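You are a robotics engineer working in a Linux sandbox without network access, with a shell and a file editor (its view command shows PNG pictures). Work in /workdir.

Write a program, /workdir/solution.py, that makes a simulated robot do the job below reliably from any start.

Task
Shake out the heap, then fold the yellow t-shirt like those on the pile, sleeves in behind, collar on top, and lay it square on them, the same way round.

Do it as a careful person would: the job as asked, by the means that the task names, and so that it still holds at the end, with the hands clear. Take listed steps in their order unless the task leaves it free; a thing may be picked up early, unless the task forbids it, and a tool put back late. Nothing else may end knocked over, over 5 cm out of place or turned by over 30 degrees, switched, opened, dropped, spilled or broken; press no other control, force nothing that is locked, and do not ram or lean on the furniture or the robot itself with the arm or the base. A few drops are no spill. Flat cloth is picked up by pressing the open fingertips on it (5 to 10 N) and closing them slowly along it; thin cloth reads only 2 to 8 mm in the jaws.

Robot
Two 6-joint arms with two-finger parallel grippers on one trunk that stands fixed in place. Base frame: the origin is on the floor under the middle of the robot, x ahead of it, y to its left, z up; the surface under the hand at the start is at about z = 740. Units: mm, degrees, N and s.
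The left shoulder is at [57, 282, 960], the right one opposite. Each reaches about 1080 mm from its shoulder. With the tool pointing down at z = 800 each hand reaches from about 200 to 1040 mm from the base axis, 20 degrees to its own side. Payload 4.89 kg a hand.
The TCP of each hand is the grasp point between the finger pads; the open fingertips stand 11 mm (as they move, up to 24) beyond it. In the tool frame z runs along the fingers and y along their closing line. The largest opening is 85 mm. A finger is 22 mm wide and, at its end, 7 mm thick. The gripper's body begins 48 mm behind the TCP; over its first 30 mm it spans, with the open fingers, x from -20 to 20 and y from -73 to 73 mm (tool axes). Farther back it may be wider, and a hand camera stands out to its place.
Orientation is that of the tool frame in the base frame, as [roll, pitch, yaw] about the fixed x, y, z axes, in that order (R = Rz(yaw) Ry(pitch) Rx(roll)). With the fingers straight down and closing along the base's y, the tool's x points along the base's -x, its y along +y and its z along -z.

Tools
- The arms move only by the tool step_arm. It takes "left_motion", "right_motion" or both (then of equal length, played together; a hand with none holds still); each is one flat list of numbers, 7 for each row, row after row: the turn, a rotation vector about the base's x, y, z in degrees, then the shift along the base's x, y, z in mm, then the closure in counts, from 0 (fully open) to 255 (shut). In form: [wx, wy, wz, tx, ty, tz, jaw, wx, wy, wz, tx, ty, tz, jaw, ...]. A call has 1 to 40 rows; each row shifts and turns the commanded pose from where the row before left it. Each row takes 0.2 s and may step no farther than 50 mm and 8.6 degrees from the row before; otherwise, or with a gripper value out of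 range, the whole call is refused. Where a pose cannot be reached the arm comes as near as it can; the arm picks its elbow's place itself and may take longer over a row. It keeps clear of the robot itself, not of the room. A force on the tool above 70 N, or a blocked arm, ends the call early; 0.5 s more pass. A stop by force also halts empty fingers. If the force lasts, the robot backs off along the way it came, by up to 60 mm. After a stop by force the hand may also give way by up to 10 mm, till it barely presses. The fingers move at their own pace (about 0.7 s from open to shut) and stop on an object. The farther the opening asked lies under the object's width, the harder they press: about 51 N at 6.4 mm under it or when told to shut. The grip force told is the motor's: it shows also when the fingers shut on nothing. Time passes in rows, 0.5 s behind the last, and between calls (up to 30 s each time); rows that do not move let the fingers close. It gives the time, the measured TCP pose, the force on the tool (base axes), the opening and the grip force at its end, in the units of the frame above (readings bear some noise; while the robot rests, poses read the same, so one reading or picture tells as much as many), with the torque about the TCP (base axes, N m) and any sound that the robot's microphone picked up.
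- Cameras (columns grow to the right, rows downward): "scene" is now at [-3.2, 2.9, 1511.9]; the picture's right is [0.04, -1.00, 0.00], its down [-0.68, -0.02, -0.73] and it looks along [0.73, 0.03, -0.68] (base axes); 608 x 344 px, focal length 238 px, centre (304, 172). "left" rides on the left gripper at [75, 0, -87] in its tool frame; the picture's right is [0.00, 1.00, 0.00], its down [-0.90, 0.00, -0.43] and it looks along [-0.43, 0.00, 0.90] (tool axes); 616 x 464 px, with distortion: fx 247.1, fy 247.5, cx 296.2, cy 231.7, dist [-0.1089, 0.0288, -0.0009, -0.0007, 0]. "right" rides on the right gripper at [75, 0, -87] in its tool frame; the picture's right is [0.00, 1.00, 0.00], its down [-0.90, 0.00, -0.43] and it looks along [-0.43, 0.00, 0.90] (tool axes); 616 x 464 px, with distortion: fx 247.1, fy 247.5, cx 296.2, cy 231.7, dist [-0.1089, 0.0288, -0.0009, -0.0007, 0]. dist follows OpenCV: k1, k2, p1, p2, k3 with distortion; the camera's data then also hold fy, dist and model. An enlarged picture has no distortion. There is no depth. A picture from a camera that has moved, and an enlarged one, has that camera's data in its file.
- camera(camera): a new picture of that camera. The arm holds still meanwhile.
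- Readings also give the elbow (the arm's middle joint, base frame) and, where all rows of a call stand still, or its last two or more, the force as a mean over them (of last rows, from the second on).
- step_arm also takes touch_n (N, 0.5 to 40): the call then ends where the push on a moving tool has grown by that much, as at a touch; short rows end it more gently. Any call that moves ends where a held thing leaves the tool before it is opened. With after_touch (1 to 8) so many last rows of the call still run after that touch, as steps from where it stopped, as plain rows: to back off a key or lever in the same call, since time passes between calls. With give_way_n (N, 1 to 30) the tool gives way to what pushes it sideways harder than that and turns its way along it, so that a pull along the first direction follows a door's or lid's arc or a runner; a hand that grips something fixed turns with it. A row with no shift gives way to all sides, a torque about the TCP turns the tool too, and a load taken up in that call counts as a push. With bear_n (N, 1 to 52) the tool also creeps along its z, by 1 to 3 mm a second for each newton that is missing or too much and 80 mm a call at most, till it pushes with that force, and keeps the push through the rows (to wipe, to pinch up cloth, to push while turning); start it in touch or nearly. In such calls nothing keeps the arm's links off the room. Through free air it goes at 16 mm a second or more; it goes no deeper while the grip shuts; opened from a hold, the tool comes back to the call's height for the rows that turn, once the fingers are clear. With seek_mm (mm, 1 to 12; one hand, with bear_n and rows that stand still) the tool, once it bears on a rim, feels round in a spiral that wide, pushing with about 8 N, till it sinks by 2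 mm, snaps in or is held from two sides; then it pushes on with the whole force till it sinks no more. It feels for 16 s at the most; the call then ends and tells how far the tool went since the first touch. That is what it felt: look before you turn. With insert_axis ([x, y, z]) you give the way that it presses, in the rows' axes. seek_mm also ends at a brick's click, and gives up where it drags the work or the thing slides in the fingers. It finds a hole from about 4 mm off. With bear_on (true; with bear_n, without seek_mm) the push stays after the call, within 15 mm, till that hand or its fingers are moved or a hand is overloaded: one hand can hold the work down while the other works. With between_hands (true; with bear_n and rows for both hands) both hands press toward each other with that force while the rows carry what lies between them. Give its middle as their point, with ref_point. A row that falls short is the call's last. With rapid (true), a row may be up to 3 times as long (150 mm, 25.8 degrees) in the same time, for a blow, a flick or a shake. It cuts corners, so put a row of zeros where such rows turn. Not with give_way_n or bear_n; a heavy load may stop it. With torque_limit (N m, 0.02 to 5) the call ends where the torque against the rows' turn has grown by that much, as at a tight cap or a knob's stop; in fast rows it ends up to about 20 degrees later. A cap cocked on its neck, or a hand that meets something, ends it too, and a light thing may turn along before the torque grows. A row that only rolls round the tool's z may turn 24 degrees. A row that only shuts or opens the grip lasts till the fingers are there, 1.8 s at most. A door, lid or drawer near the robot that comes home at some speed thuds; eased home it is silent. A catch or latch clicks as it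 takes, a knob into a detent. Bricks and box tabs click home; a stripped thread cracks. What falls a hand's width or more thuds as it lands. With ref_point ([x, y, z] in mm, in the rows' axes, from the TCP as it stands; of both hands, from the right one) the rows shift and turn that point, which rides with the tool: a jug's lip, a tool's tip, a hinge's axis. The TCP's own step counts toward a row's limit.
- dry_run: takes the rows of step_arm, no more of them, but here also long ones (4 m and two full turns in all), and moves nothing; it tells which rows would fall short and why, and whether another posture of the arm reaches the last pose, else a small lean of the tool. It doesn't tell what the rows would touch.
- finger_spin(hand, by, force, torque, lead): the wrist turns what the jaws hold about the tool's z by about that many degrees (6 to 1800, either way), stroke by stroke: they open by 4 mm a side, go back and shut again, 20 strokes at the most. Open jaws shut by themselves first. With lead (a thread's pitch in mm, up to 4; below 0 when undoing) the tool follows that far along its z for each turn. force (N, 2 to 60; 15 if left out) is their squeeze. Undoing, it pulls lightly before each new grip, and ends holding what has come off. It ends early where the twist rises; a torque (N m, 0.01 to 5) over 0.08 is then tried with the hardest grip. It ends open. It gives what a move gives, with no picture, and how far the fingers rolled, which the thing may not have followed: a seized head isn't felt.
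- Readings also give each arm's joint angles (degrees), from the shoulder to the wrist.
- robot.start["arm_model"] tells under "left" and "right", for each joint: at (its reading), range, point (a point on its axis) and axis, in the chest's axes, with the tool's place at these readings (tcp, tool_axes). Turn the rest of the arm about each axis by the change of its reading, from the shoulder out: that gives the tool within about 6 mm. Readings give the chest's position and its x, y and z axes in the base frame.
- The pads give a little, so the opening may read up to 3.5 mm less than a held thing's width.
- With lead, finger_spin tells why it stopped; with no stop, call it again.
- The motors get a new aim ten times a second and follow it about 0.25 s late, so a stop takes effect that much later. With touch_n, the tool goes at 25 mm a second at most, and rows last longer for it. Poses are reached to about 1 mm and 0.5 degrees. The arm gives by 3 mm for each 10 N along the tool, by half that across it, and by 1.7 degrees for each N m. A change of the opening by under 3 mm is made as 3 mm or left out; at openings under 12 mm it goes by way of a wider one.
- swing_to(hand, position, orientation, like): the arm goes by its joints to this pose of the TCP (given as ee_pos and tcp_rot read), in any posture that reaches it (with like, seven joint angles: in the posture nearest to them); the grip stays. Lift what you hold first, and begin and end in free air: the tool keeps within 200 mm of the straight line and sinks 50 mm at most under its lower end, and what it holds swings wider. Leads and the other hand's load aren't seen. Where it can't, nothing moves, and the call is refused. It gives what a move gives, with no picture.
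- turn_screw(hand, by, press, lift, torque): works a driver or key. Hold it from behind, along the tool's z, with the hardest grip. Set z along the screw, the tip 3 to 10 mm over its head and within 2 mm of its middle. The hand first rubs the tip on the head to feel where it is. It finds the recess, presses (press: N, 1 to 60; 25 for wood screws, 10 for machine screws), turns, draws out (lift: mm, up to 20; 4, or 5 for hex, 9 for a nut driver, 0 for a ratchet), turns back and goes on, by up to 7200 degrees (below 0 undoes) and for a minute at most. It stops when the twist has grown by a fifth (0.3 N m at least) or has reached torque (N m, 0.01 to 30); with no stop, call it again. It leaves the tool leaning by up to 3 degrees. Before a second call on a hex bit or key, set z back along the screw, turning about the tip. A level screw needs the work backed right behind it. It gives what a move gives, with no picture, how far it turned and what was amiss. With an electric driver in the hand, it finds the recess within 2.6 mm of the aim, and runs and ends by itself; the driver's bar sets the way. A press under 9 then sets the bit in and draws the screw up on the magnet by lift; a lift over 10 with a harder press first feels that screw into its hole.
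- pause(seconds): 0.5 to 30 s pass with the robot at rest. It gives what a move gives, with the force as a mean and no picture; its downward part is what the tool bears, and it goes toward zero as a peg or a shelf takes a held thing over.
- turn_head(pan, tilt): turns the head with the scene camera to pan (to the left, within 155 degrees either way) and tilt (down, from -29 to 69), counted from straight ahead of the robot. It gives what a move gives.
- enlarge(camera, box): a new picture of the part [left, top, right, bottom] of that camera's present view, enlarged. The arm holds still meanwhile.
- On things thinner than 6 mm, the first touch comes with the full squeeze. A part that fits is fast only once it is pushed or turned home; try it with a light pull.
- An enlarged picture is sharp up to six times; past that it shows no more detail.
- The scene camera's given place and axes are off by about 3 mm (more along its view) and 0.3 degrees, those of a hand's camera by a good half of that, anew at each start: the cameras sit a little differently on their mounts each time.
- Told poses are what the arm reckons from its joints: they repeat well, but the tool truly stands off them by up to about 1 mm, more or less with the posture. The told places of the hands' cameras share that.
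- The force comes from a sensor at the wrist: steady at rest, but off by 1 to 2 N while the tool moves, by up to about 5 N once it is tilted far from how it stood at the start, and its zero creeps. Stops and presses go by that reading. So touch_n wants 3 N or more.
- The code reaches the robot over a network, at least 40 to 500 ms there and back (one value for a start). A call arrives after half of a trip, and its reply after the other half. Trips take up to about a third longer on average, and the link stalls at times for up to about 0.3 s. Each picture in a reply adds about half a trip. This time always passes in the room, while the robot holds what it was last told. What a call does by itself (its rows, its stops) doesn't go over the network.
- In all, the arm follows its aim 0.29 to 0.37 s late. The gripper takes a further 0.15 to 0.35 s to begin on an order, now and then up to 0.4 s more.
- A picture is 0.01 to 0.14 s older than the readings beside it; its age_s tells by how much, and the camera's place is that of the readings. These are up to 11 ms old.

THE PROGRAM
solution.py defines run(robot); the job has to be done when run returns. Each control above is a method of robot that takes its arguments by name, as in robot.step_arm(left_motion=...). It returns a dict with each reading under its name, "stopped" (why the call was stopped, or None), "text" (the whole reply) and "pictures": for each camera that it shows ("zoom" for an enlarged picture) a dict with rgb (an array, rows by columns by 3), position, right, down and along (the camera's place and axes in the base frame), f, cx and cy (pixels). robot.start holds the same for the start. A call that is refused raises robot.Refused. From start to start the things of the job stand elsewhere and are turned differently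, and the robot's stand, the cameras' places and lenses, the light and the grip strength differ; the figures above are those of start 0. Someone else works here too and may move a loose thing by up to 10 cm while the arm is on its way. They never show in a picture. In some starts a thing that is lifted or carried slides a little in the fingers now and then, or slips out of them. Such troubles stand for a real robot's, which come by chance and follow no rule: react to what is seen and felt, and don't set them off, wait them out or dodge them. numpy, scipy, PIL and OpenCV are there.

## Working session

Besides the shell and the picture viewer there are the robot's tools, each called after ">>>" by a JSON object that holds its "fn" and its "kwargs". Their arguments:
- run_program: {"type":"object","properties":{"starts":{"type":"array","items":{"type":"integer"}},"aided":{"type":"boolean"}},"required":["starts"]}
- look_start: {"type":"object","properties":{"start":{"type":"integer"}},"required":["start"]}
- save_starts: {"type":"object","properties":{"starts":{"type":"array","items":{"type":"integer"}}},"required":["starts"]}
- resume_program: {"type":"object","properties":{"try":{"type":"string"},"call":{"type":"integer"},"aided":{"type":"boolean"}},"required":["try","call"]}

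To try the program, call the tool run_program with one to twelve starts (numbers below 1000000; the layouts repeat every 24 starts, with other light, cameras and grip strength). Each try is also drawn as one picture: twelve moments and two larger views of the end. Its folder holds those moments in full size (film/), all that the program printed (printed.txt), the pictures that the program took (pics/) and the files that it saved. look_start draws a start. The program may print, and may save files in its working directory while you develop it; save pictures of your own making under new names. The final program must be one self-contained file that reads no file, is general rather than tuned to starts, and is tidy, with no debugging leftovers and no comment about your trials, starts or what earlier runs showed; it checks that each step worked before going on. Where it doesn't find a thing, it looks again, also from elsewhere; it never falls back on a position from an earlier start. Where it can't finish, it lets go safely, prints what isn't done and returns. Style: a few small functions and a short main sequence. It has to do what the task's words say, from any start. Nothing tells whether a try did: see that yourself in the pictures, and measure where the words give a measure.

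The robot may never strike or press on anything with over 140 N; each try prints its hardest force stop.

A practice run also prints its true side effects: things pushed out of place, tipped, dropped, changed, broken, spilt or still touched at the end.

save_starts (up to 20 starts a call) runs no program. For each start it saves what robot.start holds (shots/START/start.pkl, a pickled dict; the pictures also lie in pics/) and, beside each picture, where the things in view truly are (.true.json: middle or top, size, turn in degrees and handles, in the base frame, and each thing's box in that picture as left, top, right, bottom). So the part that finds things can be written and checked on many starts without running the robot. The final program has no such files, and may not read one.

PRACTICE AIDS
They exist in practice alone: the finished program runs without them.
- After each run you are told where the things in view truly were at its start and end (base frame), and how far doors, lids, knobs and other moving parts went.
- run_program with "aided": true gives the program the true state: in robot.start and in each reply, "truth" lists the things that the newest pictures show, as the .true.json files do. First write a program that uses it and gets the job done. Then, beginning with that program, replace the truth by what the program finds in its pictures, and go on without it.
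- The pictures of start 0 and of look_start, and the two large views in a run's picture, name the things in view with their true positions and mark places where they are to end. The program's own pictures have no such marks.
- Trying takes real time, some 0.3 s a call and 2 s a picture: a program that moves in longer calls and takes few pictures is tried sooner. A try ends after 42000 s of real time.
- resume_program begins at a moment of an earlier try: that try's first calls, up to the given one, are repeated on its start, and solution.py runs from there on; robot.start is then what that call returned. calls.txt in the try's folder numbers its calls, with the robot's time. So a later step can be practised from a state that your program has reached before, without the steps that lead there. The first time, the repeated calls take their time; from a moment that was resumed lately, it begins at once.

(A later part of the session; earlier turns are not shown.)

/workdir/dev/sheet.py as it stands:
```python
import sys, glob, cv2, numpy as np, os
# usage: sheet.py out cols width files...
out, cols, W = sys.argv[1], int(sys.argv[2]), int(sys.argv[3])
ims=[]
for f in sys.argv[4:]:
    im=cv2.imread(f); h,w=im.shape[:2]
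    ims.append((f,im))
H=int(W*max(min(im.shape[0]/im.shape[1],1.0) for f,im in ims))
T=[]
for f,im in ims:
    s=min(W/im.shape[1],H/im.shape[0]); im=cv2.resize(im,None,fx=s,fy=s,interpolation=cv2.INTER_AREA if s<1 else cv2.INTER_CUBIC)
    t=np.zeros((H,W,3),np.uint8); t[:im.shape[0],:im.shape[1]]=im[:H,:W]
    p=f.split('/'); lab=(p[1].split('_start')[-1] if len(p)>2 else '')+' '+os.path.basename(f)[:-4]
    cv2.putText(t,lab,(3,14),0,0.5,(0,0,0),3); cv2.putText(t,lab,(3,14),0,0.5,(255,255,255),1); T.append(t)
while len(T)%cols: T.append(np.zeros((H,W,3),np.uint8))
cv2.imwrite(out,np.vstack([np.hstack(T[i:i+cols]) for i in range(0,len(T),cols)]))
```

```bash
cd /workdir; python dev/sheet.py dev/s.png 4 480 $(ls runs/009_start12/pics/*zoom.png | tail -n +3); python dev/sheet.py dev/s2.png 4 480 $(ls runs/009_start17/pics/*zoom.png | tail -n +3); cut -c1-260 runs/009_start17/log.txt
```

```text
17 {'mode': 'U1', 'shift': 1, 'fg': (30, 22), 'tilt': 50, 'cross': 0, 'stroke': 0, 'shake2': 1, 'pk': (70, 50, 0)}
  TRUTH  ABCD [[704, 9, 743], [762, 29, 742], [780, -43, 741], [732, 144, 742]] N [808, 51, 742] c [757, 24, 762] open 0.22 top 805.0 corners [[645, 24, 755], [745, -71, 757], [867, 38, 750], [721, 147, 745]] 
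park[3] t=1.4 w=5 | l [430, 470, 1000, 0, 0, 0, 85] d[-0.7, 0.4, -0.3] F[0.4, 0.0, -0.5] gap 85.1 gf 0.1 | r [430, -470, 1000, 0, 0, 0, 85] d[0.4, 0.8, -0.4] F[-0.1, -0.2, -0.5] gap 85.1 gf 0.1
  TRUTH  ABCD [[704, 9, 743], [762, 29, 742], [780, -43, 741], [732, 144, 742]] N [808, 51, 742] c [757, 24, 762] open 0.22 top 805.0 corners [[645, 24, 755], [745, -71, 757], [867, 38, 750], [721, 147, 745]] 
  TRUTH heap ABCD [[704, 9, 743], [762, 29, 742], [780, -43, 741], [732, 144, 742]] N [808, 51, 742] c [757, 24, 762] open 0.22 top 805.0 corners [[645, 24, 755], [745, -71, 757], [867, 38, 750], [721, 147, 745]] 
over[4] t=4.3 w=15 | l [722, 144, 840, 24, 0, 0, 30] d[1.6, 0.5, 0.6] F[-0.2, -0.3, -0.3] gap 30.5 gf 0.1
down[3] t=5.8 w=34 | l [724, 144, 741, 24, 0, 0, 30] d[0.1, 0.3, 1.1] F[-0.1, -0.1, 4.4] gap 30.5 gf 0.1
close[3] t=7.7 w=105 | l [728, 130, 742, 24, 0, 0, 0] d[1.0, -1.0, 0.5] F[-0.2, -0.6, 6.8] gap 2.0 gf 51.6
drag[9] t=11.1 w=202 | l [662, 452, 775, 24, 0, 0, 0] d[-2.5, -0.7, -3.0] F[0.0, -0.2, -0.2] gap 2.0 gf 51.9
  TRUTH dragged ABCD [[653, 223, 745], [727, 232, 741], [742, 92, 746], [666, 455, 770]] N [776, 261, 742] c [693, 279, 757] open 0.35 top 794.0 corners [[575, 259, 754], [734, 86, 744], [809, 155, 745], [666, 455, 770]] 
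over[6] t=14.2 w=277 | r [741, 100, 840, 4, 0, 0, 40] d[1.0, -1.1, 0.0] F[0.4, 0.1, -0.1] gap 40.0 gf 0.1
down[3] t=16.6 w=334 | r [742, 99, 741, 4, 0, 0, 40] d[-1.5, 1.1, 0.6] F[0.5, -0.2, -0.1] gap 40.0 gf 0.0
close[3] t=17.9 w=367 | r [740, 120, 742, 4, 0, 0, 0] d[1.0, -0.2, 0.2] F[0.6, -1.2, 7.3] gap 2.5 gf 52.1
rise[13] t=22.1 w=475 | l [600, 214, 1220, 10, 0, 0, 0] d[0.3, 0.8, -0.6] F[0.1, -0.4, -0.4] gap 2.0 gf 52.0 | r [600, -128, 1220, -10, 0, 0, 0] d[-0.1, 0.9, -3.6] F[-0.2, -0.2, -0.1] gap 2.5 gf 51.9
  TRUTH both ABCD [[588, 199, 867], [588, -100, 871], [599, -127, 1222], [608, 217, 1218]] N [674, 29, 1068] c [592, 41, 1059] open 0.26 top 1229.0 corners [[563, 221, 1139], [549, -111, 1153], [646, -102, 1163], [608, 217, 1218]] 
stretch[14] t=26.4 w=582 | l [600, 343, 1220, 10, 0, 0, 0] d[0.8, -51.5, -0.6] F[0.3, -2.5, -0.7] gap 2.0 gf 51.5 | r [600, -257, 1220, -10, 0, 0, 0] d[-0.4, 52.6, -1.0] F[0.1, 2.9, -0.3] gap 2.5 gf 51.3
    stopped in row 10 (left hand): the force on the tool changed by as much as was asked; the commanded pose now lies on the row's line, as far along as the tool got ["stopped in row 10 (left hand): the force on the tool changed by as much as was asked; the co
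half 247.97867041152523
shake[7] t=29.8 w=666 | l [650, 283, 1220, 10, 0, 0, 0] d[0.5, -0.2, -0.6] F[0.3, -0.8, -1.2] gap 2.0 gf 51.7 | r [650, -197, 1220, -10, 0, 0, 0] d[0.5, -0.5, -0.9] F[0.0, 0.0, -1.0] gap 2.5 gf 51.5
  TRUTH shaken ABCD [[720, 188, 912], [713, -103, 906], [649, -198, 1226], [657, 285, 1218]] N [699, 29, 1154] c [666, 34, 1111] open 0.24 top 1232.0 corners [[629, -194, 1222], [669, -202, 1224], [657, 285, 1218], [635, 281, 1227]] 
lay[12] t=34.0 w=783 | l [350, 283, 760, 10, 0, 0, 0] d[-0.8, 0.4, 1.6] F[0.2, -2.0, 0.2] gap 2.0 gf 51.6 | r [350, -197, 760, -10, 0, 0, 0] d[-0.2, 0.2, 1.3] F[0.2, 1.1, 0.5] gap 2.5 gf 51.5
open[1] t=36.5 w=833 | l [349, 283, 762, 10, 0, 0, 26] d[-0.9, -1.2, -0.1] F[0.4, -0.2, 0.2] gap 26.0 gf 0.1 | r [350, -197, 761, -10, 0, 0, 26] d[-0.8, -1.1, -0.1] F[0.8, 0.2, 0.3] gap 26.3 gf 0.0
away[5] t=38.4 w=859 | l [430, 470, 1000, 0, 0, 0, 26] d[-0.0, -0.2, 0.1] F[-0.6, 0.4, -0.6] gap 26.0 gf 0.1 | r [430, -470, 1000, 0, 0, 0, 26] d[0.4, 0.5, -0.2] F[0.1, -0.2, -0.6] gap 26.3 gf 0.0
  TRUTH laid ABCD [[636, 204, 743], [653, -112, 745], [346, -206, 759], [353, 266, 757]] N [426, 22, 746] c [442, 29, 746] open 0.73 top 772.0 corners [[336, 270, 755], [333, -200, 757], [653, -112, 745], [636, 204, 743]] 
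over[4] t=41.0 w=866 | l [637, 190, 840, -87, 0, 0, 30] d[-0.1, 0.3, 1.4] F[-1.1, -0.1, -0.3] gap 30.0 gf 0.1 | r [655, -98, 840, 93, 0, 0, 30] d[-0.1, 0.4, 0.2] F[0.3, -0.1, 0.3] gap 30.5 gf 0.0
down[3] t=42.7 w=882 | l [637, 190, 741, -87, 0, 0, 30] d[0.7, -0.4, 0.7] F[0.0, 0.7, 3.9] gap 30.0 gf 0.3 | r [655, -97, 741, 93, 0, 0, 30] d[0.2, -0.5, 0.5] F[0.7, -0.1, 1.5] gap 30.5 gf 0.1
close[3] t=44.0 w=912 | l [622, 189, 742, -87, 0, 0, 0] d[0.3, 0.4, 0.4] F[1.9, 0.3, 4.9] gap 1.7 gf 51.9 | r [640, -99, 742, 93, 0, 0, 0] d[1.2, -0.2, 0.4] F[1.8, 0.3, 6.8] gap 1.7 gf 52.5
rise[11] t=46.9 w=969 | l [480, 183, 1230, -90, 0, 0, 0] d[-0.8, 1.1, -3.3] F[0.3, -0.6, -0.8] gap 1.7 gf 52.1 | r [480, -97, 1230, 90, 0, 0, 0] d[-1.5, -0.1, -3.5] F[0.6, -0.1, -0.5] gap 1.7 gf 51.8
stretch[7] t=48.9 w=1001 | l [480, 243, 1230, -90, 0, 0, 0] d[-0.6, -38.6, -1.6] F[-0.4, -2.9, -0.8] gap 1.7 gf 51.4 | r [480, -157, 1230, 90, 0, 0, 0] d[-0.8, 38.2, -1.5] F[-0.1, 2.2, -0.2] gap 1.7 gf 52.1
    stopped in row 4 (right hand): the force on the tool changed by as much as was asked; the commanded pose now lies on the row's line, as far along as the tool got ["stopped in row 4 (right hand): the force on the tool changed by as much as was asked; the co
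half 161.5790872234736
shake[6] t=51.0 w=1036 | l [480, 200, 1220, -90, 0, 0, 0] d[0.5, -0.2, 0.2] F[0.6, -1.0, -0.8] gap 1.7 gf 51.5 | r [480, -114, 1220, 90, 0, 0, 0] d[0.4, 0.1, -1.3] F[0.1, 0.9, 0.1] gap 1.7 gf 51.8
  TRUTH hem hang ABCD [[480, 212, 1220], [480, -127, 1222], [455, -120, 873], [466, 183, 862]] N [440, 48, 810] c [461, 39, 1002] open 0.17 top 1229.0 corners [[417, 204, 869], [410, -129, 872], [490, -123, 1216], [480, 212, 1220]] 
lay[20] t=56.1 w=1130 | l [800, 200, 747, -90, 0, 0, 0] d[-0.4, 0.1, -0.5] F[0.2, -1.0, -0.4] gap 1.7 gf 51.9 | r [800, -114, 747, 90, 0, 0, 0] d[-0.5, -0.2, 0.2] F[-0.3, 0.5, -0.6] gap 1.7 gf 51.9
open[1] t=57.6 w=1158 | l [800, 200, 746, -90, 0, 0, 26] d[0.0, 0.1, 0.3] F[0.5, 0.0, -0.1] gap 25.5 gf 0.3 | r [799, -114, 747, 90, 0, 0, 26] d[0.0, 0.1, 0.3] F[0.3, -0.3, -0.3] gap 25.5 gf 0.0
away[7] t=60.6 w=1180 | l [430, 470, 1000, 0, 0, 0, 26] d[0.4, -0.3, 0.1] F[0.3, -0.2, -0.2] gap 25.5 gf 0.0 | r [430, -470, 1000, 0, 0, 0, 26] d[1.4, -0.5, 0.1] F[0.5, -0.2, 0.2] gap 25.5 gf 0.1
  TRUTH flat ABCD [[804, 209, 742], [810, -111, 752], [489, -135, 741], [509, 186, 741]] N [389, 42, 742] c [586, 41, 745] open 0.9 top 777.0 corners [[452, 218, 744], [450, -140, 753], [810, -111, 752], [804, 209, 742]] 
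DRY {'left': 'near', 'right': 'far'} every row is in reach
DRY {'left': 'far', 'right': 'near'} every row is in reach
over[7] t=63.3 w=1190 | l [493, 217, 840, 1, 0, 0, 30] d[-0.9, -0.5, -0.6] F[0.1, 1.1, -0.3] gap 29.7 gf 0.0 | r [792, 199, 840, 1, 0, 0, 30] d[-2.8, 0.4, -0.2] F[0.5, 0.8, 1.1] gap 29.7 gf 0.0
down[3] t=65.0 w=1211 | l [493, 217, 741, 1, 0, 0, 30] d[0.9, -0.1, 3.6] F[-0.9, -0.4, 7.5] gap 30.0 gf 0.6 | r [789, 199, 741, 1, 0, 0, 30] d[2.4, -1.0, 3.8] F[0.6, 0.6, 6.1] gap 29.7 gf 0.0
close[3] t=66.4 w=1251 | l [494, 202, 745, 1, 0, 0, 0] d[0.9, 0.5, 0.8] F[0.5, 0.2, 9.1] gap 2.5 gf 51.5 | r [793, 184, 745, 1, 0, 0, 0] d[-0.3, 1.6, -1.5] F[-0.3, 0.4, 5.4] gap 1.7 gf 51.8
fold[9] t=69.7 w=1358 | l [496, 55, 752, 1, -1, 50, 0] d[-1.1, -0.0, -3.4] F[-2.4, 1.0, 0.5] gap 2.5 gf 52.0 | r [794, 84, 752, 1, -1, 50, 0] d[-0.2, -1.1, -1.8] F[0.9, -0.5, 2.8] gap 1.7 gf 51.6
  TRUTH folding ABCD [[808, 92, 748], [810, -111, 752], [489, -135, 741], [498, 89, 759]] N [389, 41, 742] c [586, 18, 746] open 0.72 top 777.0 corners [[398, 126, 745], [451, -140, 753], [810, -111, 752], [813, 136, 745]] 
open[1] t=71.5 w=1395 | l [495, 55, 749, 1, -1, 50, 26] d[0.0, -0.1, 1.2] F[-1.6, 1.2, 3.8] gap 26.9 gf 0.0 | r [794, 83, 750, 1, -1, 50, 26] d[0.0, -0.0, 1.5] F[0.0, -0.6, 6.4] gap 26.0 gf 0.0
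away[8] t=74.7 w=1418 | l [430, 470, 1000, 0, 0, 0, 26] d[0.2, -0.1, -1.4] F[0.2, -0.6, -0.3] gap 26.3 gf 0.1 | r [430, -470, 1000, 0, 0, 0, 26] d[0.5, 0.2, -1.9] F[0.3, 0.0, -0.2] gap 25.5 gf 0.0
  TRUTH side ABCD [[809, 84, 753], [809, -112, 752], [489, -135, 741], [495, 90, 764]] N [389, 39, 742] c [586, 17, 746] open 0.72 top 777.0 corners [[398, 124, 745], [451, -141, 752], [809, -112, 752], [816, 129, 744]] 
DRY {'right': 'near', 'left': 'far'} every row is in reach
DRY {'right': 'far', 'left': 'near'} every row is in reach
over[6] t=77.5 w=1425 | l [803, -105, 840, 1, 0, 0, 30] d[-0.3, 0.3, 0.5] F[0.1, 0.1, -0.6] gap 30.5 gf 0.0 | r [491, -153, 840, 1, 0, 0, 30] d[-0.1, -0.3, 0.1] F[-0.1, -0.5, 0.3] gap 29.7 gf 0.0
down[3] t=79.2 w=1442 | l [803, -105, 741, 1, 0, 0, 30] d[0.2, 0.4, 0.7] F[-0.6, -0.5, 3.7] gap 30.5 gf 0.4 | r [491, -153, 741, 1, 0, 0, 30] d[0.4, 0.3, 2.1] F[-0.2, -0.3, 7.1] gap 29.7 gf 0.3
close[3] t=80.5 w=1470 | l [803, -90, 742, 1, 0, 0, 0] d[0.4, -1.8, 0.6] F[-0.2, -1.8, 5.2] gap 2.0 gf 51.8 | r [490, -138, 743, 1, 0, 0, 0] d[0.2, -1.2, 0.5] F[0.3, -2.9, 8.1] gap 2.5 gf 52.1
fold[9] t=83.9 w=1553 | l [801, 4, 756, 1, 1, -50, 0] d[0.0, 0.9, -3.9] F[1.3, -1.0, -0.4] gap 2.0 gf 51.9 | r [487, 40, 756, 1, 1, -50, 0] d[-0.9, 0.6, -2.5] F[0.3, -0.3, 0.4] gap 2.0 gf 51.8
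  TRUTH folding ABCD [[810, 85, 753], [805, 14, 760], [492, 23, 761], [492, 93, 760]] N [389, 40, 742] c [586, 42, 747] open 0.53 top 776.0 corners [[398, 124, 745], [392, -40, 748], [816, -40, 753], [817, 131, 744]] 
open[1] t=85.6 w=1593 | l [801, 4, 752, 1, 1, -50, 26] d[0.2, -0.2, 1.5] F[1.6, -1.1, 2.1] gap 26.3 gf 0.1 | r [486, 40, 754, 1, 1, -50, 26] d[0.2, 0.5, 0.9] F[0.1, -0.1, 3.3] gap 26.3 gf 0.1
away[7] t=87.9 w=1615 | l [430, 470, 1000, 0, 0, 0, 26] d[-0.4, -0.3, -0.9] F[0.7, -0.5, 0.0] gap 26.0 gf 0.1 | r [430, -470, 1000, 0, 0, 0, 26] d[-0.8, -0.5, -1.1] F[0.6, -0.9, 0.9] gap 26.0 gf 0.0
  TRUTH side ABCD [[809, 94, 752], [807, 26, 754], [491, 27, 763], [490, 118, 764]] N [389, 54, 742] c [586, 53, 747] open 0.55 top 777.0 corners [[399, 140, 744], [389, -26, 747], [814, -41, 752], [816, 138, 743]] 
over[6] t=91.0 w=1622 | l [813, 115, 840, -89, 0, 0, 42] d[0.0, 1.3, 1.8] F[-0.7, 0.3, 0.1] gap 42.0 gf 0.0 | r [809, -9, 840, 91, 0, 0, 42] d[-0.1, 0.0, -0.2] F[0.0, -0.6, -0.4] gap 42.0 gf 0.0
down[3] t=93.5 w=1654 | l [813, 116, 744, -89, 0, 0, 42] d[0.0, 0.2, -1.6] F[0.0, -0.9, 1.9] gap 42.0 gf 0.5 | r [809, -9, 744, 91, 0, 0, 42] d[0.1, 0.0, 0.3] F[0.7, -0.2, 0.7] gap 42.0 gf 0.0
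close[3] t=95.5 w=1702 | l [792, 115, 742, -89, 0, 0, 0] d[1.3, -0.5, 1.4] F[2.2, 0.3, 8.8] gap 2.5 gf 52.5 | r [788, -10, 744, 91, 0, 0, 0] d[0.1, 0.4, -0.6] F[-0.1, 0.1, 3.3] gap 3.1 gf 51.7
fold[17] t=100.5 w=1829 | l [418, 107, 764, -89, 50, 1, 0] d[-1.8, 0.0, -4.0] F[0.6, 0.1, 1.6] gap 2.5 gf 52.0 | r [420, -16, 764, 91, 50, 1, 0] d[0.3, 0.4, -2.1] F[1.3, 0.8, 4.3] gap 2.8 gf 52.0
  TRUTH folding ABCD [[405, 84, 758], [398, 12, 767], [486, 27, 762], [479, 117, 759]] N [389, 54, 742] c [500, 52, 753] open 0.28 top 782.0 corners [[400, 139, 746], [394, -31, 753], [595, -47, 754], [592, 135, 770]] 
open[1] t=102.2 w=1866 | l [416, 107, 760, -89, 50, 1, 30] d[0.0, 0.1, 0.1] F[0.6, 0.0, 0.8] gap 30.5 gf 0.0 | r [420, -16, 762, 91, 50, 1, 30] d[0.0, 0.0, 0.0] F[1.5, 0.8, 4.1] gap 30.0 gf 0.0
away[7] t=104.5 w=1892 | l [430, 470, 1000, 0, 0, 0, 30] d[0.1, -0.4, 0.4] F[0.0, -0.3, -0.1] gap 30.5 gf 0.1 | r [430, -470, 1000, 0, 0, 0, 30] d[-0.8, -0.3, -0.5] F[0.0, -0.3, 0.3] gap 30.0 gf 0.1
  TRUTH half ABCD [[403, 89, 746], [396, 16, 745], [488, 27, 762], [483, 117, 760]] N [389, 55, 742] c [500, 52, 753] open 0.29 top 781.0 corners [[399, 140, 746], [393, -34, 744], [595, -48, 753], [595, 135, 768]] 
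packet 229.7708174580813 197.50278576422764
over[5] t=106.4 w=1897 | r [590, 50, 840, 91, 0, 0, 70] d[-0.8, 0.7, 0.1] F[0.4, -0.2, 0.3] gap 70.0 gf 0.1
down[3] t=107.9 w=1909 | r [589, 51, 751, 91, 0, 0, 70] d[1.4, 0.1, 0.2] F[-0.2, -0.6, 0.2] gap 70.0 gf 0.1
close[3] t=110.1 w=1961 | r [555, 50, 751, 91, 0, 0, 0] d[0.1, -0.5, -2.1] F[0.5, -0.4, 0.8] gap 5.6 gf 6.8
lift[19] t=115.5 w=2077 | r [867, -291, 1007, 88, 20, -1, 0] d[-1.5, 1.2, -0.3] F[1.1, 0.0, 0.0] gap 4.8 gf 7.9
  TRUTH carried ABCD [[819, -290, 807], [837, -347, 814], [839, -315, 899], [859, -226, 772]] N [826, -281, 839] c [860, -293, 908] open 0.13 top 1030.0 corners [[797, -345, 846], [917, -357, 995], [904, -238, 893], [792, -234, 900]] 
lay[8] t=118.9 w=2162 | r [659, -284, 796, 88, 55, -2, 0] d[0.8, -0.7, -0.5] F[1.3, 0.9, 4.2] gap 4.8 gf 8.1
  TRUTH down ABCD [[825, -284, 783], [817, -412, 772], [768, -321, 794], [875, -227, 758]] N [815, -285, 790] c [751, -298, 801] open 0.27 top 852.0 corners [[646, -375, 810], [817, -412, 772], [877, -224, 772], [696, -219, 796]] 
open[1] t=120.6 w=2206 | r [660, -285, 796, 88, 55, -2, 34] d[0.0, -0.1, 0.4] F[0.2, 1.0, 7.9] gap 33.9 gf 0.1
away[7] t=122.7 w=2229 | r [430, -470, 1000, 0, 0, 0, 34] d[-0.0, 0.8, -0.6] F[-0.3, -0.8, -0.3] gap 33.9 gf 0.1
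  TRUTH end ABCD [[823, -284, 783], [815, -413, 771], [768, -321, 794], [873, -225, 755]] N [813, -286, 788] c [750, -298, 801] open 0.27 top 853.0 corners [[642, -376, 805], [815, -413, 771], [877, -222, 769], [696, -218, 796]] 
```

View /workdir/dev/s.png

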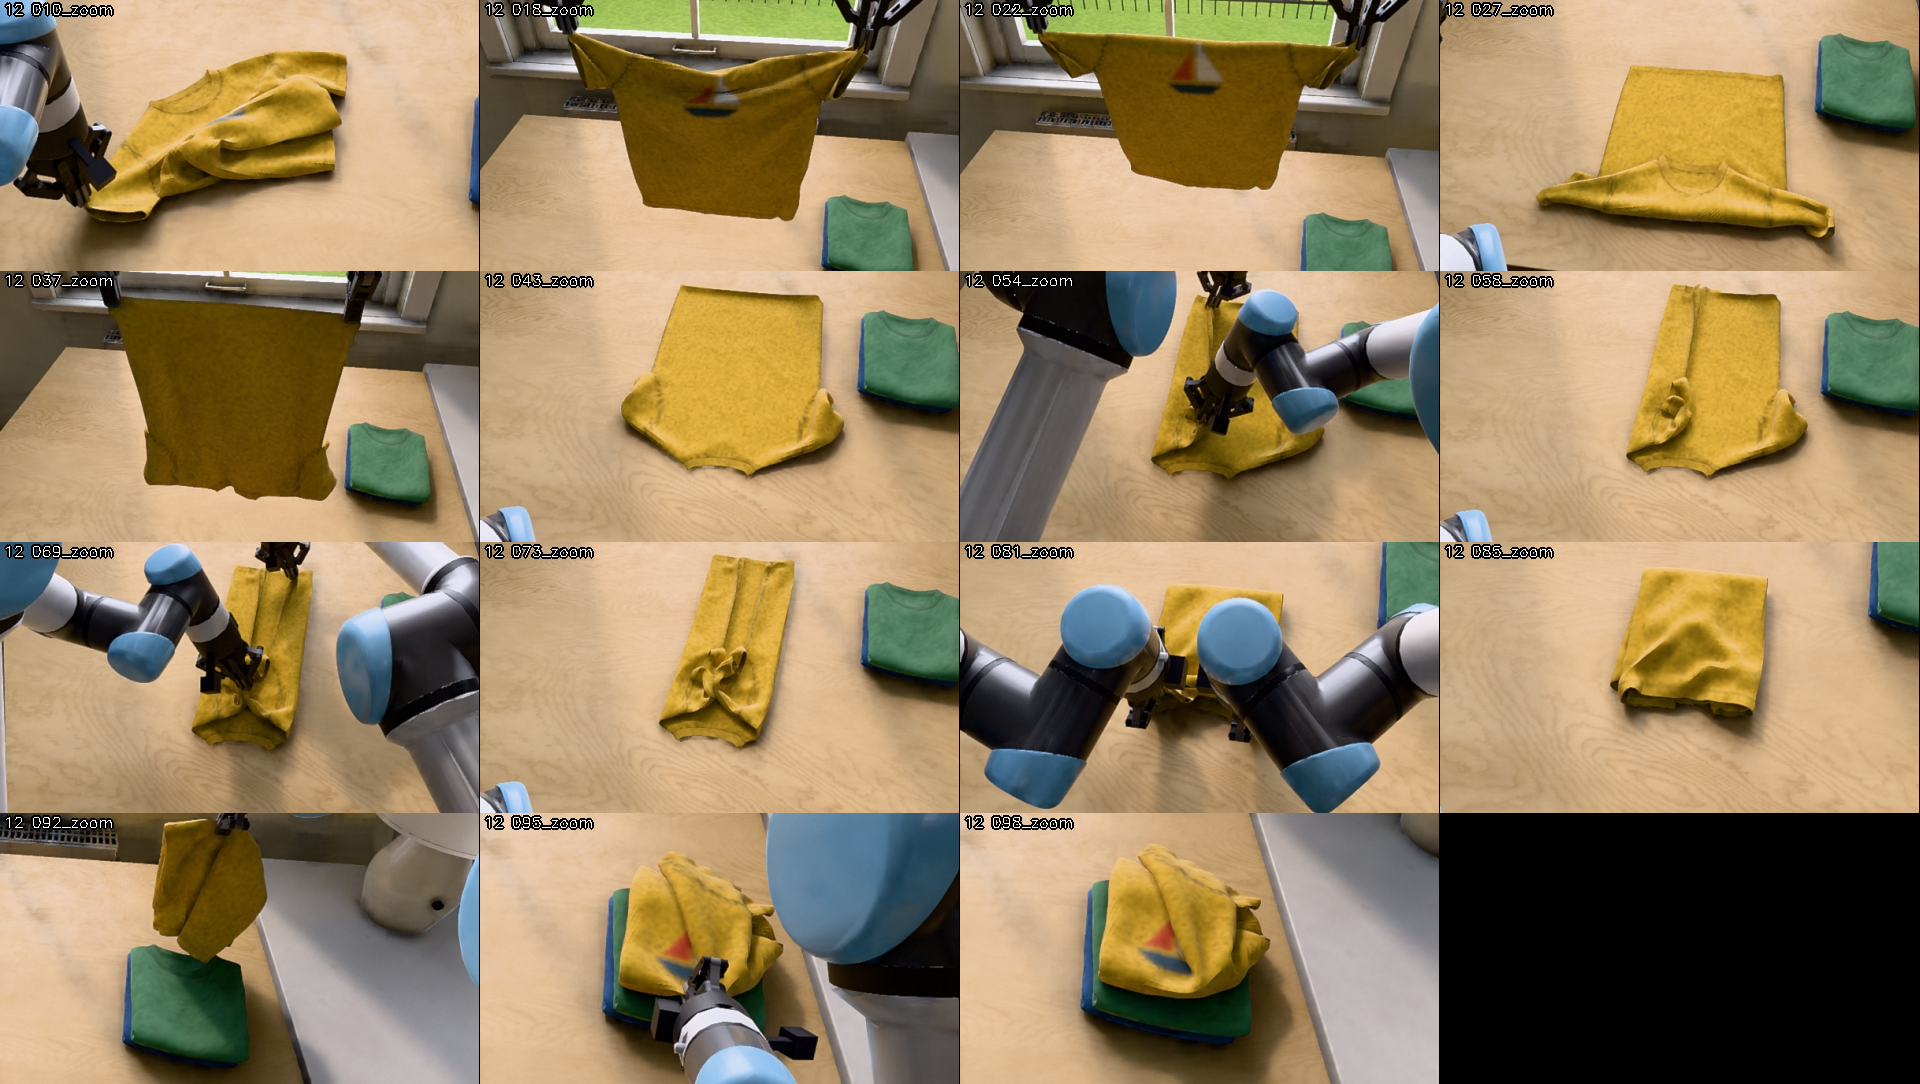

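View /workdir/dev/s2.png

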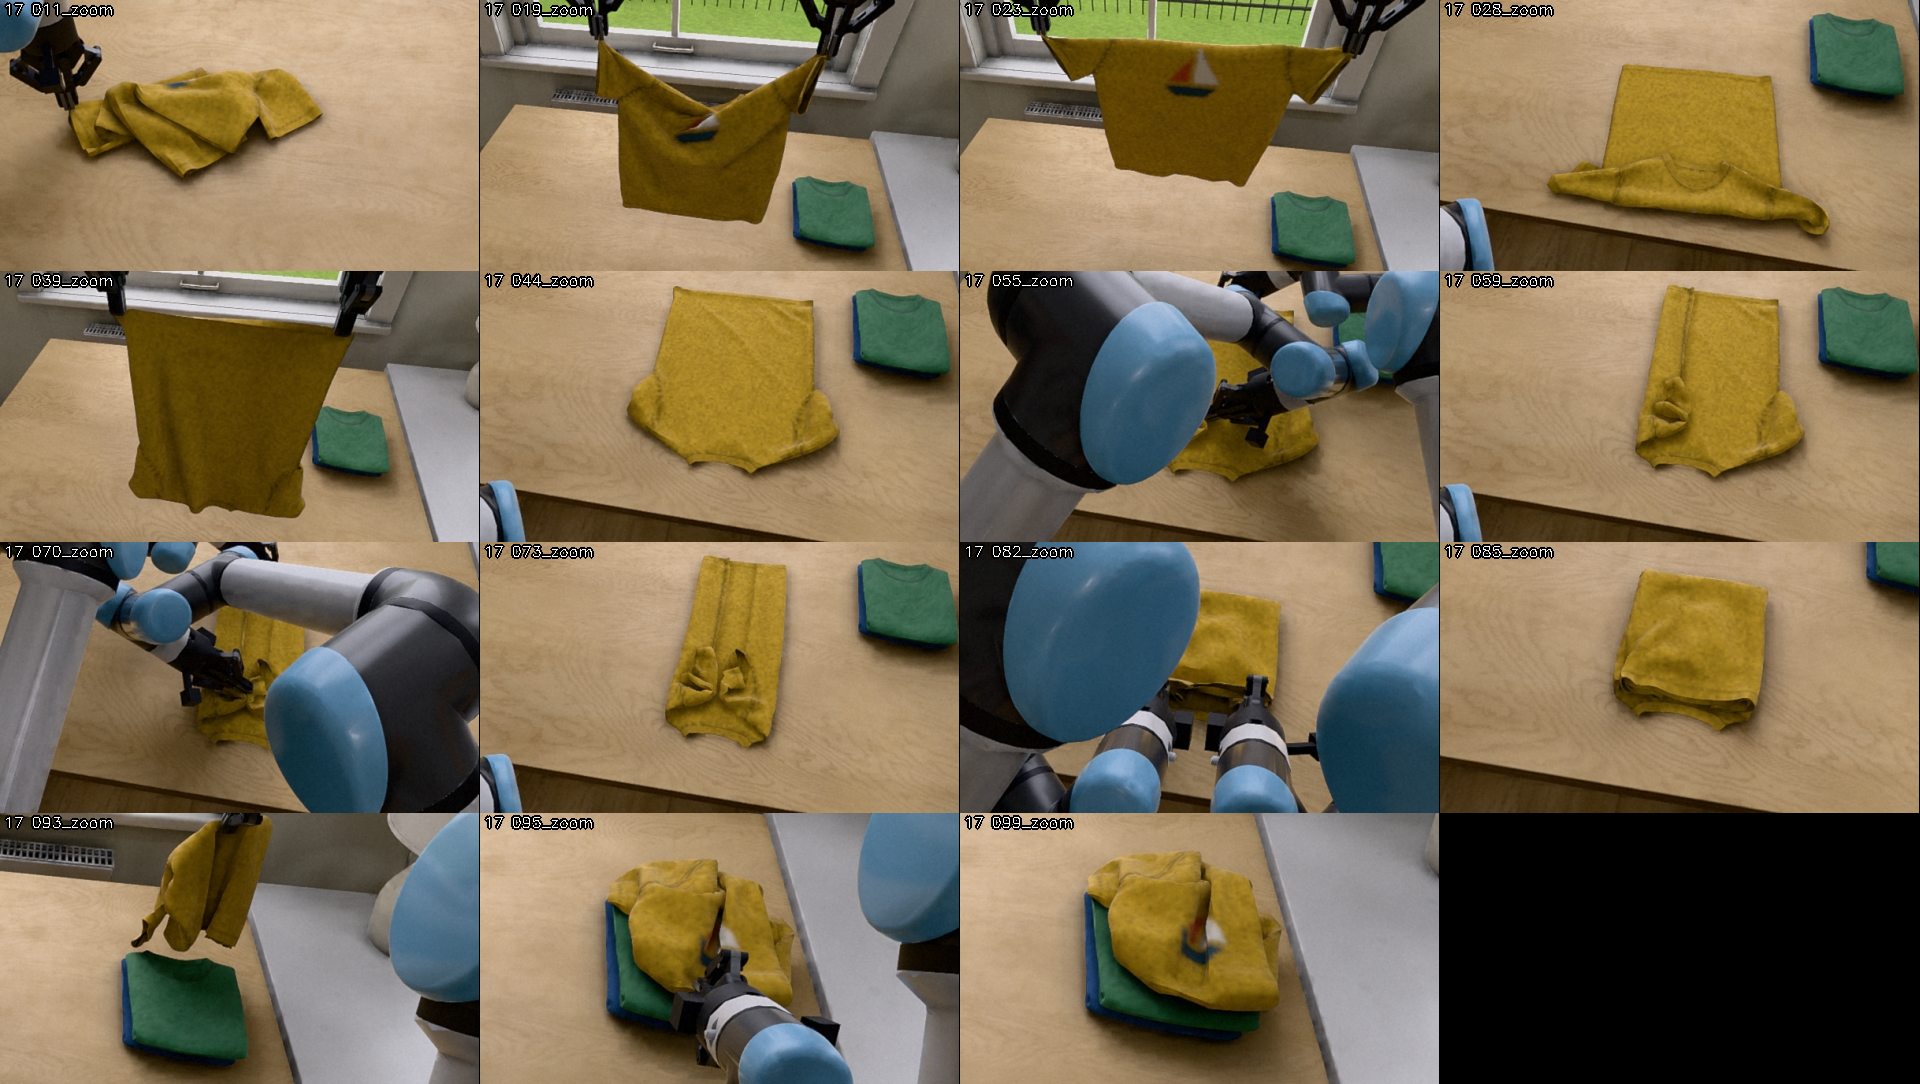

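```bash
cd /workdir; for s in 7 1 13 6; do grep -v TRUTH runs/009_start$s/log.txt | cut -c1-230 | head -19; done; python dev/sheet.py dev/s.png 5 384 $(for s in 7 1; do ls runs/009_start$s/pics/*.png | tail -n +6 | head -5; done) $(for s in 13 6; do ls runs/009_start$s/pics/*.png | tail -n +6 | head -5; done)
```

```text
7 {'mode': 'U2', 'deepS': 30, 'shift': 1, 'fg': (36, 28), 'tilt': 40, 'cross': 1, 'stroke': 1, 'shake2': 1, 'pk': (60, 40, 0)}
park[3] t=2.1 w=7 | l [430, 470, 1000, 0, 0, 0, 85] d[0.7, 0.2, -0.3] F[0.1, -0.3, -0.3] gap 85.1 gf 0.1 | r [430, -470, 1000, 0, 0, 0, 85] d[-0.0, 0.4, 0.4] F[0.0, 0.4, -0.2] gap 85.1 gf 0.1
S [902.07789997 -50.04769386]
over[6] t=5.0 w=18 | r [893, -47, 840, 70, 0, 0, 40] d[-0.7, -0.3, -0.8] F[0.5, -0.1, -1.0] gap 40.0 gf 0.1
down[3] t=6.8 w=57 | r [892, -47, 747, 70, 0, 0, 40] d[0.8, -0.5, 1.9] F[-0.3, 0.1, 2.1] gap 40.0 gf 0.8
close[3] t=8.1 w=118 | r [874, -40, 749, 70, 0, 0, 0] d[-0.2, 0.4, -1.1] F[0.3, -1.1, 4.9] gap 0.0 gf 36.3
over[5] t=9.9 w=186 | l [727, 109, 840, 45, 0, 0, 30] d[-0.8, -1.0, 0.3] F[0.1, -0.1, 0.0] gap 30.0 gf 0.0
down[3] t=11.5 w=248 | l [726, 108, 741, 45, 0, 0, 30] d[1.0, 1.1, 1.7] F[0.0, 0.4, 3.9] gap 30.0 gf 0.1
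close[3] t=12.9 w=303 | l [738, 99, 743, 45, 0, 0, 0] d[-0.7, 0.1, -0.0] F[-1.3, 1.9, 7.8] gap 1.9 gf 46.1
rise[13] t=17.1 w=403 | l [600, 279, 1220, 1, 0, 0, 0] d[1.0, -0.9, -3.8] F[0.1, 0.1, -1.0] gap 1.9 gf 45.9 | r [600, -41, 1220, 25, 0, 0, 0] d[0.6, 0.3, -1.9] F[0.0, 0.3, -0.3] gap 0.0 gf 36.3
stretch[15] t=24.6 w=541 | l [600, 419, 1220, 1, 0, 0, 0] d[-1.1, 0.1, 0.9] F[0.3, 0.0, -0.9] gap 1.9 gf 45.2 | r [600, -181, 1220, 25, 0, 0, 0] d[-0.2, -0.0, -0.4] F[0.2, 0.2, -0.3] gap 0.0 gf 36.4
half 300.0519575822464
shake[7] t=28.8 w=625 | l [650, 411, 1220, 1, 0, 0, 0] d[-1.5, 0.5, 1.3] F[0.1, 0.4, -1.1] gap 1.9 gf 45.4 | r [650, -173, 1220, 25, 0, 0, 0] d[-0.8, -0.8, 1.2] F[0.3, -0.5, -0.4] gap 0.0 gf 36.6
lay[12] t=33.0 w=728 | l [350, 411, 760, 1, 0, 0, 0] d[0.8, -0.5, -1.0] F[0.2, 0.2, -0.1] gap 1.9 gf 46.0 | r [350, -173, 760, 25, 0, 0, 0] d[1.5, 0.5, -0.3] F[0.2, -0.1, -0.2] gap 0.0 gf 36.4
open[1] t=34.6 w=762 | l [351, 411, 759, 1, 0, 0, 26] d[0.1, 1.0, 0.3] F[0.2, 0.3, -0.3] gap 25.9 gf 0.1 | r [352, -173, 760, 25, 0, 0, 26] d[0.1, -0.0, -0.1] F[0.0, 0.2, -0.3] gap 25.9 gf 0.0
away[5] t=36.4 w=773 | l [430, 470, 1000, 0, 0, 0, 26] d[0.1, 0.0, 0.3] F[-0.2, 0.4, -0.6] gap 25.9 gf 0.0 | r [430, -470, 1000, 0, 0, 0, 26] d[-0.9, 0.9, -0.1] F[-0.3, 0.5, -0.3] gap 25.9 gf 0.0
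1 {'mode': 'U2', 'deepS': 20, 'shift': 0, 'fg': (36, 32), 'tilt': 40, 'cross': 0, 'stroke': 0, 'shake2': 0, 'pk': (50, 32, 0)}
park[3] t=1.7 w=5 | l [430, 470, 1000, 0, 0, 0, 85] d[-0.3, -0.2, -0.5] F[0.3, 0.2, 0.4] gap 85.1 gf 0.1 | r [430, -470, 1000, 0, 0, 0, 85] d[0.2, -0.1, 0.2] F[0.4, 0.3, 0.3] gap 85.1 gf 0.1
S [ 894.83795975 -106.94964878]
over[6] t=5.6 w=19 | r [895, -107, 840, 81, 0, 0, 40] d[-1.0, -0.0, -0.8] F[-0.4, -0.3, -0.2] gap 40.3 gf 0.0
down[3] t=7.8 w=47 | r [894, -107, 747, 81, 0, 0, 40] d[0.5, -0.5, 0.8] F[0.7, -0.6, 0.2] gap 40.3 gf 0.0
close[3] t=9.5 w=95 | r [875, -104, 748, 81, 0, 0, 0] d[-0.3, 0.2, -3.5] F[1.0, -0.5, -0.4] gap 0.0 gf 40.5
over[5] t=11.6 w=161 | l [692, 14, 840, 57, 0, 0, 30] d[-1.1, -0.8, 0.2] F[0.0, 0.1, -0.1] gap 29.5 gf 0.0
down[3] t=13.9 w=229 | l [691, 13, 741, 57, 0, 0, 30] d[1.1, 0.7, 1.2] F[-0.2, 0.0, 4.7] gap 29.5 gf 0.0
close[3] t=15.6 w=278 | l [704, 6, 742, 57, 0, 0, 0] d[-0.0, 0.4, 0.2] F[-2.0, 0.9, 7.2] gap 2.0 gf 58.5
rise[13] t=19.3 w=375 | l [600, 160, 1220, 0, 0, 0, 0] d[0.0, -0.6, -2.3] F[-0.4, -0.2, -1.3] gap 2.0 gf 58.5 | r [600, -160, 1220, 24, 0, 0, 0] d[-0.1, 0.6, 0.0] F[0.6, 0.0, -0.1] gap 0.0 gf 40.4
stretch[15] t=26.7 w=528 | l [600, 300, 1220, 0, 0, 0, 0] d[-0.4, -0.1, 0.9] F[-0.7, -0.7, -1.1] gap 2.0 gf 58.3 | r [600, -300, 1220, 24, 0, 0, 0] d[-0.0, -0.7, 0.7] F[-0.3, 0.7, 0.0] gap 0.0 gf 40.4
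half 300.3295699275121
shake[7] t=30.8 w=614 | l [650, 292, 1220, 0, 0, 0, 0] d[0.8, 0.4, 0.0] F[-0.5, 0.1, -0.7] gap 2.0 gf 58.4 | r [650, -292, 1220, 24, 0, 0, 0] d[-1.0, 0.7, 0.3] F[0.4, -1.0, 0.1] gap 0.0 gf 40.8
lay[12] t=35.8 w=738 | l [350, 292, 760, 0, 0, 0, 0] d[-0.4, -0.5, 0.6] F[0.3, 0.2, -0.5] gap 2.0 gf 58.6 | r [350, -292, 760, 24, 0, 0, 0] d[1.6, -0.1, -0.3] F[-0.2, -0.4, -0.3] gap 0.0 gf 40.6
open[1] t=37.7 w=777 | l [350, 292, 761, 0, 0, 0, 26] d[-0.2, -0.0, -0.8] F[0.3, 0.0, 0.0] gap 25.9 gf 0.1 | r [352, -292, 760, 24, 0, 0, 26] d[-0.0, -0.1, -0.0] F[-0.6, -0.3, 0.1] gap 25.9 gf 0.1
away[5] t=39.8 w=786 | l [430, 470, 1000, 0, 0, 0, 26] d[0.0, -0.1, -0.2] F[-0.1, -0.3, 0.0] gap 25.9 gf 0.0 | r [430, -470, 1000, 0, 0, 0, 26] d[-0.1, -0.1, -0.2] F[-0.4, -0.7, -0.4] gap 25.9 gf 0.0
13 {'mode': 'U3', 'shift': 1, 'fg': (44, 36), 'tilt': 40, 'cross': 1, 'stroke': 0, 'shake2': 0, 'pk': (60, 45, 35)}
park[3] t=2.1 w=6 | l [430, 470, 1000, 0, 0, 0, 85] d[-0.2, -0.5, 0.1] F[-0.1, -0.2, -0.6] gap 85.2 gf 0.1 | r [430, -470, 1000, 0, 0, 0, 85] d[0.2, -0.7, -0.3] F[-0.2, 0.0, 0.1] gap 85.2 gf 0.1
over[5] t=4.7 w=16 | l [719, 85, 840, 39, 0, 0, 50] d[-0.1, 0.9, 0.6] F[-0.4, -1.0, -0.4] gap 50.4 gf 0.0
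down[3] t=6.1 w=41 | l [719, 86, 746, 39, 0, 0, 50] d[0.3, 0.1, 1.9] F[0.1, 0.8, 4.2] gap 50.4 gf 0.6
close[3] t=7.9 w=124 | l [735, 66, 748, 39, 0, 0, 0] d[0.9, 0.1, 2.1] F[-1.6, 1.2, 10.6] gap 5.5 gf 0.4
drag[9] t=11.1 w=268 | l [527, 321, 775, 39, 0, 0, 0] d[-1.8, -0.4, -5.4] F[0.2, -0.3, -0.6] gap 2.9 gf 49.8
open[1] t=12.6 w=318 | l [525, 321, 770, 39, 0, 0, 45] d[0.1, -0.1, -0.0] F[-0.4, 0.2, -0.7] gap 44.9 gf 0.0
away[4] t=14.1 w=338 | l [430, 470, 1000, 0, 0, 0, 45] d[0.2, 0.2, 0.1] F[0.0, -0.4, -0.6] gap 44.9 gf 0.1
over[6] t=16.2 w=345 | r [708, 91, 840, 21, 0, 0, 40] d[-0.8, -0.5, -0.9] F[-0.3, -0.1, -0.6] gap 40.1 gf 0.2
down[3] t=18.4 w=382 | r [707, 91, 741, 21, 0, 0, 40] d[0.1, 1.0, 1.4] F[0.0, -0.8, -0.1] gap 40.1 gf 0.0
close[3] t=19.6 w=417 | r [700, 110, 742, 21, 0, 0, 0] d[1.3, -1.2, -0.6] F[0.7, -1.7, 5.8] gap 2.4 gf 50.0
over[3] t=20.8 w=455 | l [497, 334, 840, 55, 0, 0, 30] d[0.5, 0.4, -0.1] F[-0.3, 0.1, -0.7] gap 30.0 gf 0.0
down[3] t=22.1 w=500 | l [497, 334, 741, 55, 0, 0, 30] d[0.6, -0.5, 3.4] F[-1.4, -1.2, 8.8] gap 30.5 gf 0.7
close[3] t=23.4 w=542 | l [509, 325, 744, 55, 0, 0, 0] d[-0.3, 0.8, 0.4] F[-1.5, 2.0, 7.5] gap 0.0 gf 37.8
rise[12] t=24.6 w=579 | l [600, 263, 1220, 14, 0, 0, 0] d[-81.7, 55.9, -379.4] F[-1.1, 0.0, -0.5] gap 0.0 gf 37.0 | r [600, -57, 1220, -20, 0, 0, 0] d[90.9, 148.5, -380.6] F[0.4, 0.1, -1.2] gap 2.4 gf 50.2
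    stopped in row 4 (left hand): the held thing left the tool; the commanded pose is now the measured one ['stopped in row 4 (left hand): the held thing left the tool; the commanded pose is now the measured one']
stretch[49] t=45.6 w=1056 | l [600, 403, 1220, 51, 0, 0, 0] d[1.1, -0.9, -1.8] F[-0.8, 0.2, -0.9] gap 0.0 gf 37.6 | r [600, -197, 1220, 17, 0, 0, 0] d[-2.1, -0.3, 1.6] F[-0.1, 0.0, -1.8] gap 2.4 gf 49.3
half 299.7231560850282
shake[7] t=49.7 w=1143 | l [650, 395, 1220, 51, 0, 0, 0] d[-0.2, -0.1, 1.0] F[-0.6, -0.2, -0.9] gap 0.0 gf 37.5 | r [650, -189, 1220, 17, 0, 0, 0] d[-1.2, -0.7, 1.7] F[0.0, -0.3, -1.1] gap 2.4 gf 50.0
6 {'mode': 'U3', 'shift': 0, 'fg': (30, 26), 'tilt': 50, 'cross': 0, 'stroke': 1, 'shake2': 1, 'pk': (44, 26, 0)}
park[3] t=2.1 w=6 | l [430, 470, 1000, 0, 0, 0, 85] d[0.9, 0.6, -0.4] F[-0.1, 0.0, -0.2] gap 85.2 gf 0.0 | r [430, -470, 1000, 0, 0, 0, 85] d[-0.4, 0.0, -0.1] F[0.0, 0.0, 0.3] gap 85.2 gf 0.0
over[5] t=5.1 w=17 | l [664, 33, 840, 12, 0, 0, 50] d[-1.1, 0.8, 1.1] F[0.0, 0.0, -0.1] gap 50.4 gf 0.0
down[3] t=6.6 w=42 | l [663, 34, 746, 12, 0, 0, 50] d[1.1, -0.5, 2.0] F[-0.2, 0.2, 4.7] gap 50.4 gf 0.6
close[3] t=9.2 w=156 | l [669, 9, 748, 12, 0, 0, 0] d[0.1, 0.5, 1.3] F[-0.2, 0.5, 9.4] gap 3.2 gf 14.3
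drag[9] t=12.6 w=263 | l [602, 332, 775, 12, 0, 0, 0] d[-0.9, -1.6, -4.6] F[-0.1, 0.1, -0.3] gap 2.4 gf 48.8
open[1] t=14.1 w=301 | l [601, 331, 770, 12, 0, 0, 45] d[-0.0, -0.6, -0.0] F[-0.2, -0.3, 0.1] gap 44.8 gf 0.1
away[5] t=15.8 w=322 | l [430, 470, 1000, 0, 0, 0, 45] d[0.1, 0.2, -0.5] F[-0.2, 0.2, -0.6] gap 44.8 gf 0.1
over[5] t=17.7 w=329 | r [638, 39, 840, -6, 0, 0, 40] d[-0.5, -1.3, -0.1] F[-0.5, -0.3, -0.3] gap 40.0 gf 0.1
down[3] t=19.2 w=344 | r [637, 38, 741, -6, 0, 0, 40] d[0.4, 0.6, 0.2] F[-0.9, -0.6, 1.3] gap 40.0 gf 0.0
close[3] t=21.1 w=388 | r [640, 59, 741, -6, 0, 0, 0] d[0.1, 1.2, 1.0] F[-0.7, 0.1, 7.4] gap 2.4 gf 48.6
over[3] t=22.6 w=430 | l [584, 356, 840, 22, 0, 0, 30] d[-0.2, 0.4, -0.5] F[-0.9, -0.4, 0.1] gap 29.6 gf 0.1
down[3] t=24.2 w=474 | l [584, 356, 741, 22, 0, 0, 30] d[0.8, -0.3, 3.3] F[-1.6, -1.0, 7.3] gap 30.0 gf 0.9
close[3] t=25.6 w=518 | l [590, 342, 744, 22, 0, 0, 0] d[-0.3, 0.3, 0.3] F[-0.7, 2.4, 7.7] gap 0.0 gf 39.7
rise[12] t=27.0 w=561 | l [600, 160, 1220, 11, 0, 0, 0] d[-9.5, 163.1, -378.7] F[0.2, -0.1, -0.4] gap 0.0 gf 39.2 | r [600, -160, 1220, -16, 0, 0, 0] d[34.9, 197.2, -379.0] F[0.1, -0.7, 0.0] gap 2.4 gf 49.0
    stopped in row 4 (left hand): the held thing left the tool; the commanded pose is now the measured one ['stopped in row 4 (left hand): the held thing left the tool; the commanded pose is now the measured one']
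stretch[51] t=49.0 w=1025 | l [600, 300, 1220, 21, 0, 1, 0] d[1.3, -2.5, -2.2] F[-0.2, 0.2, -0.7] gap 0.0 gf 39.6 | r [600, -300, 1220, -7, 0, 0, 0] d[-0.3, 1.1, -1.8] F[0.4, -0.8, -0.4] gap 2.4 gf 48.8
half 298.2082928914084
shake[7] t=52.8 w=1104 | l [650, 290, 1220, 21, 0, 1, 0] d[-1.5, 1.2, 1.7] F[0.1, -0.3, -0.9] gap 0.0 gf 39.5 | r [650, -290, 1220, -7, 0, 0, 0] d[-0.5, -0.6, 0.5] F[-0.7, -0.5, 0.1] gap 2.4 gf 48.9
```

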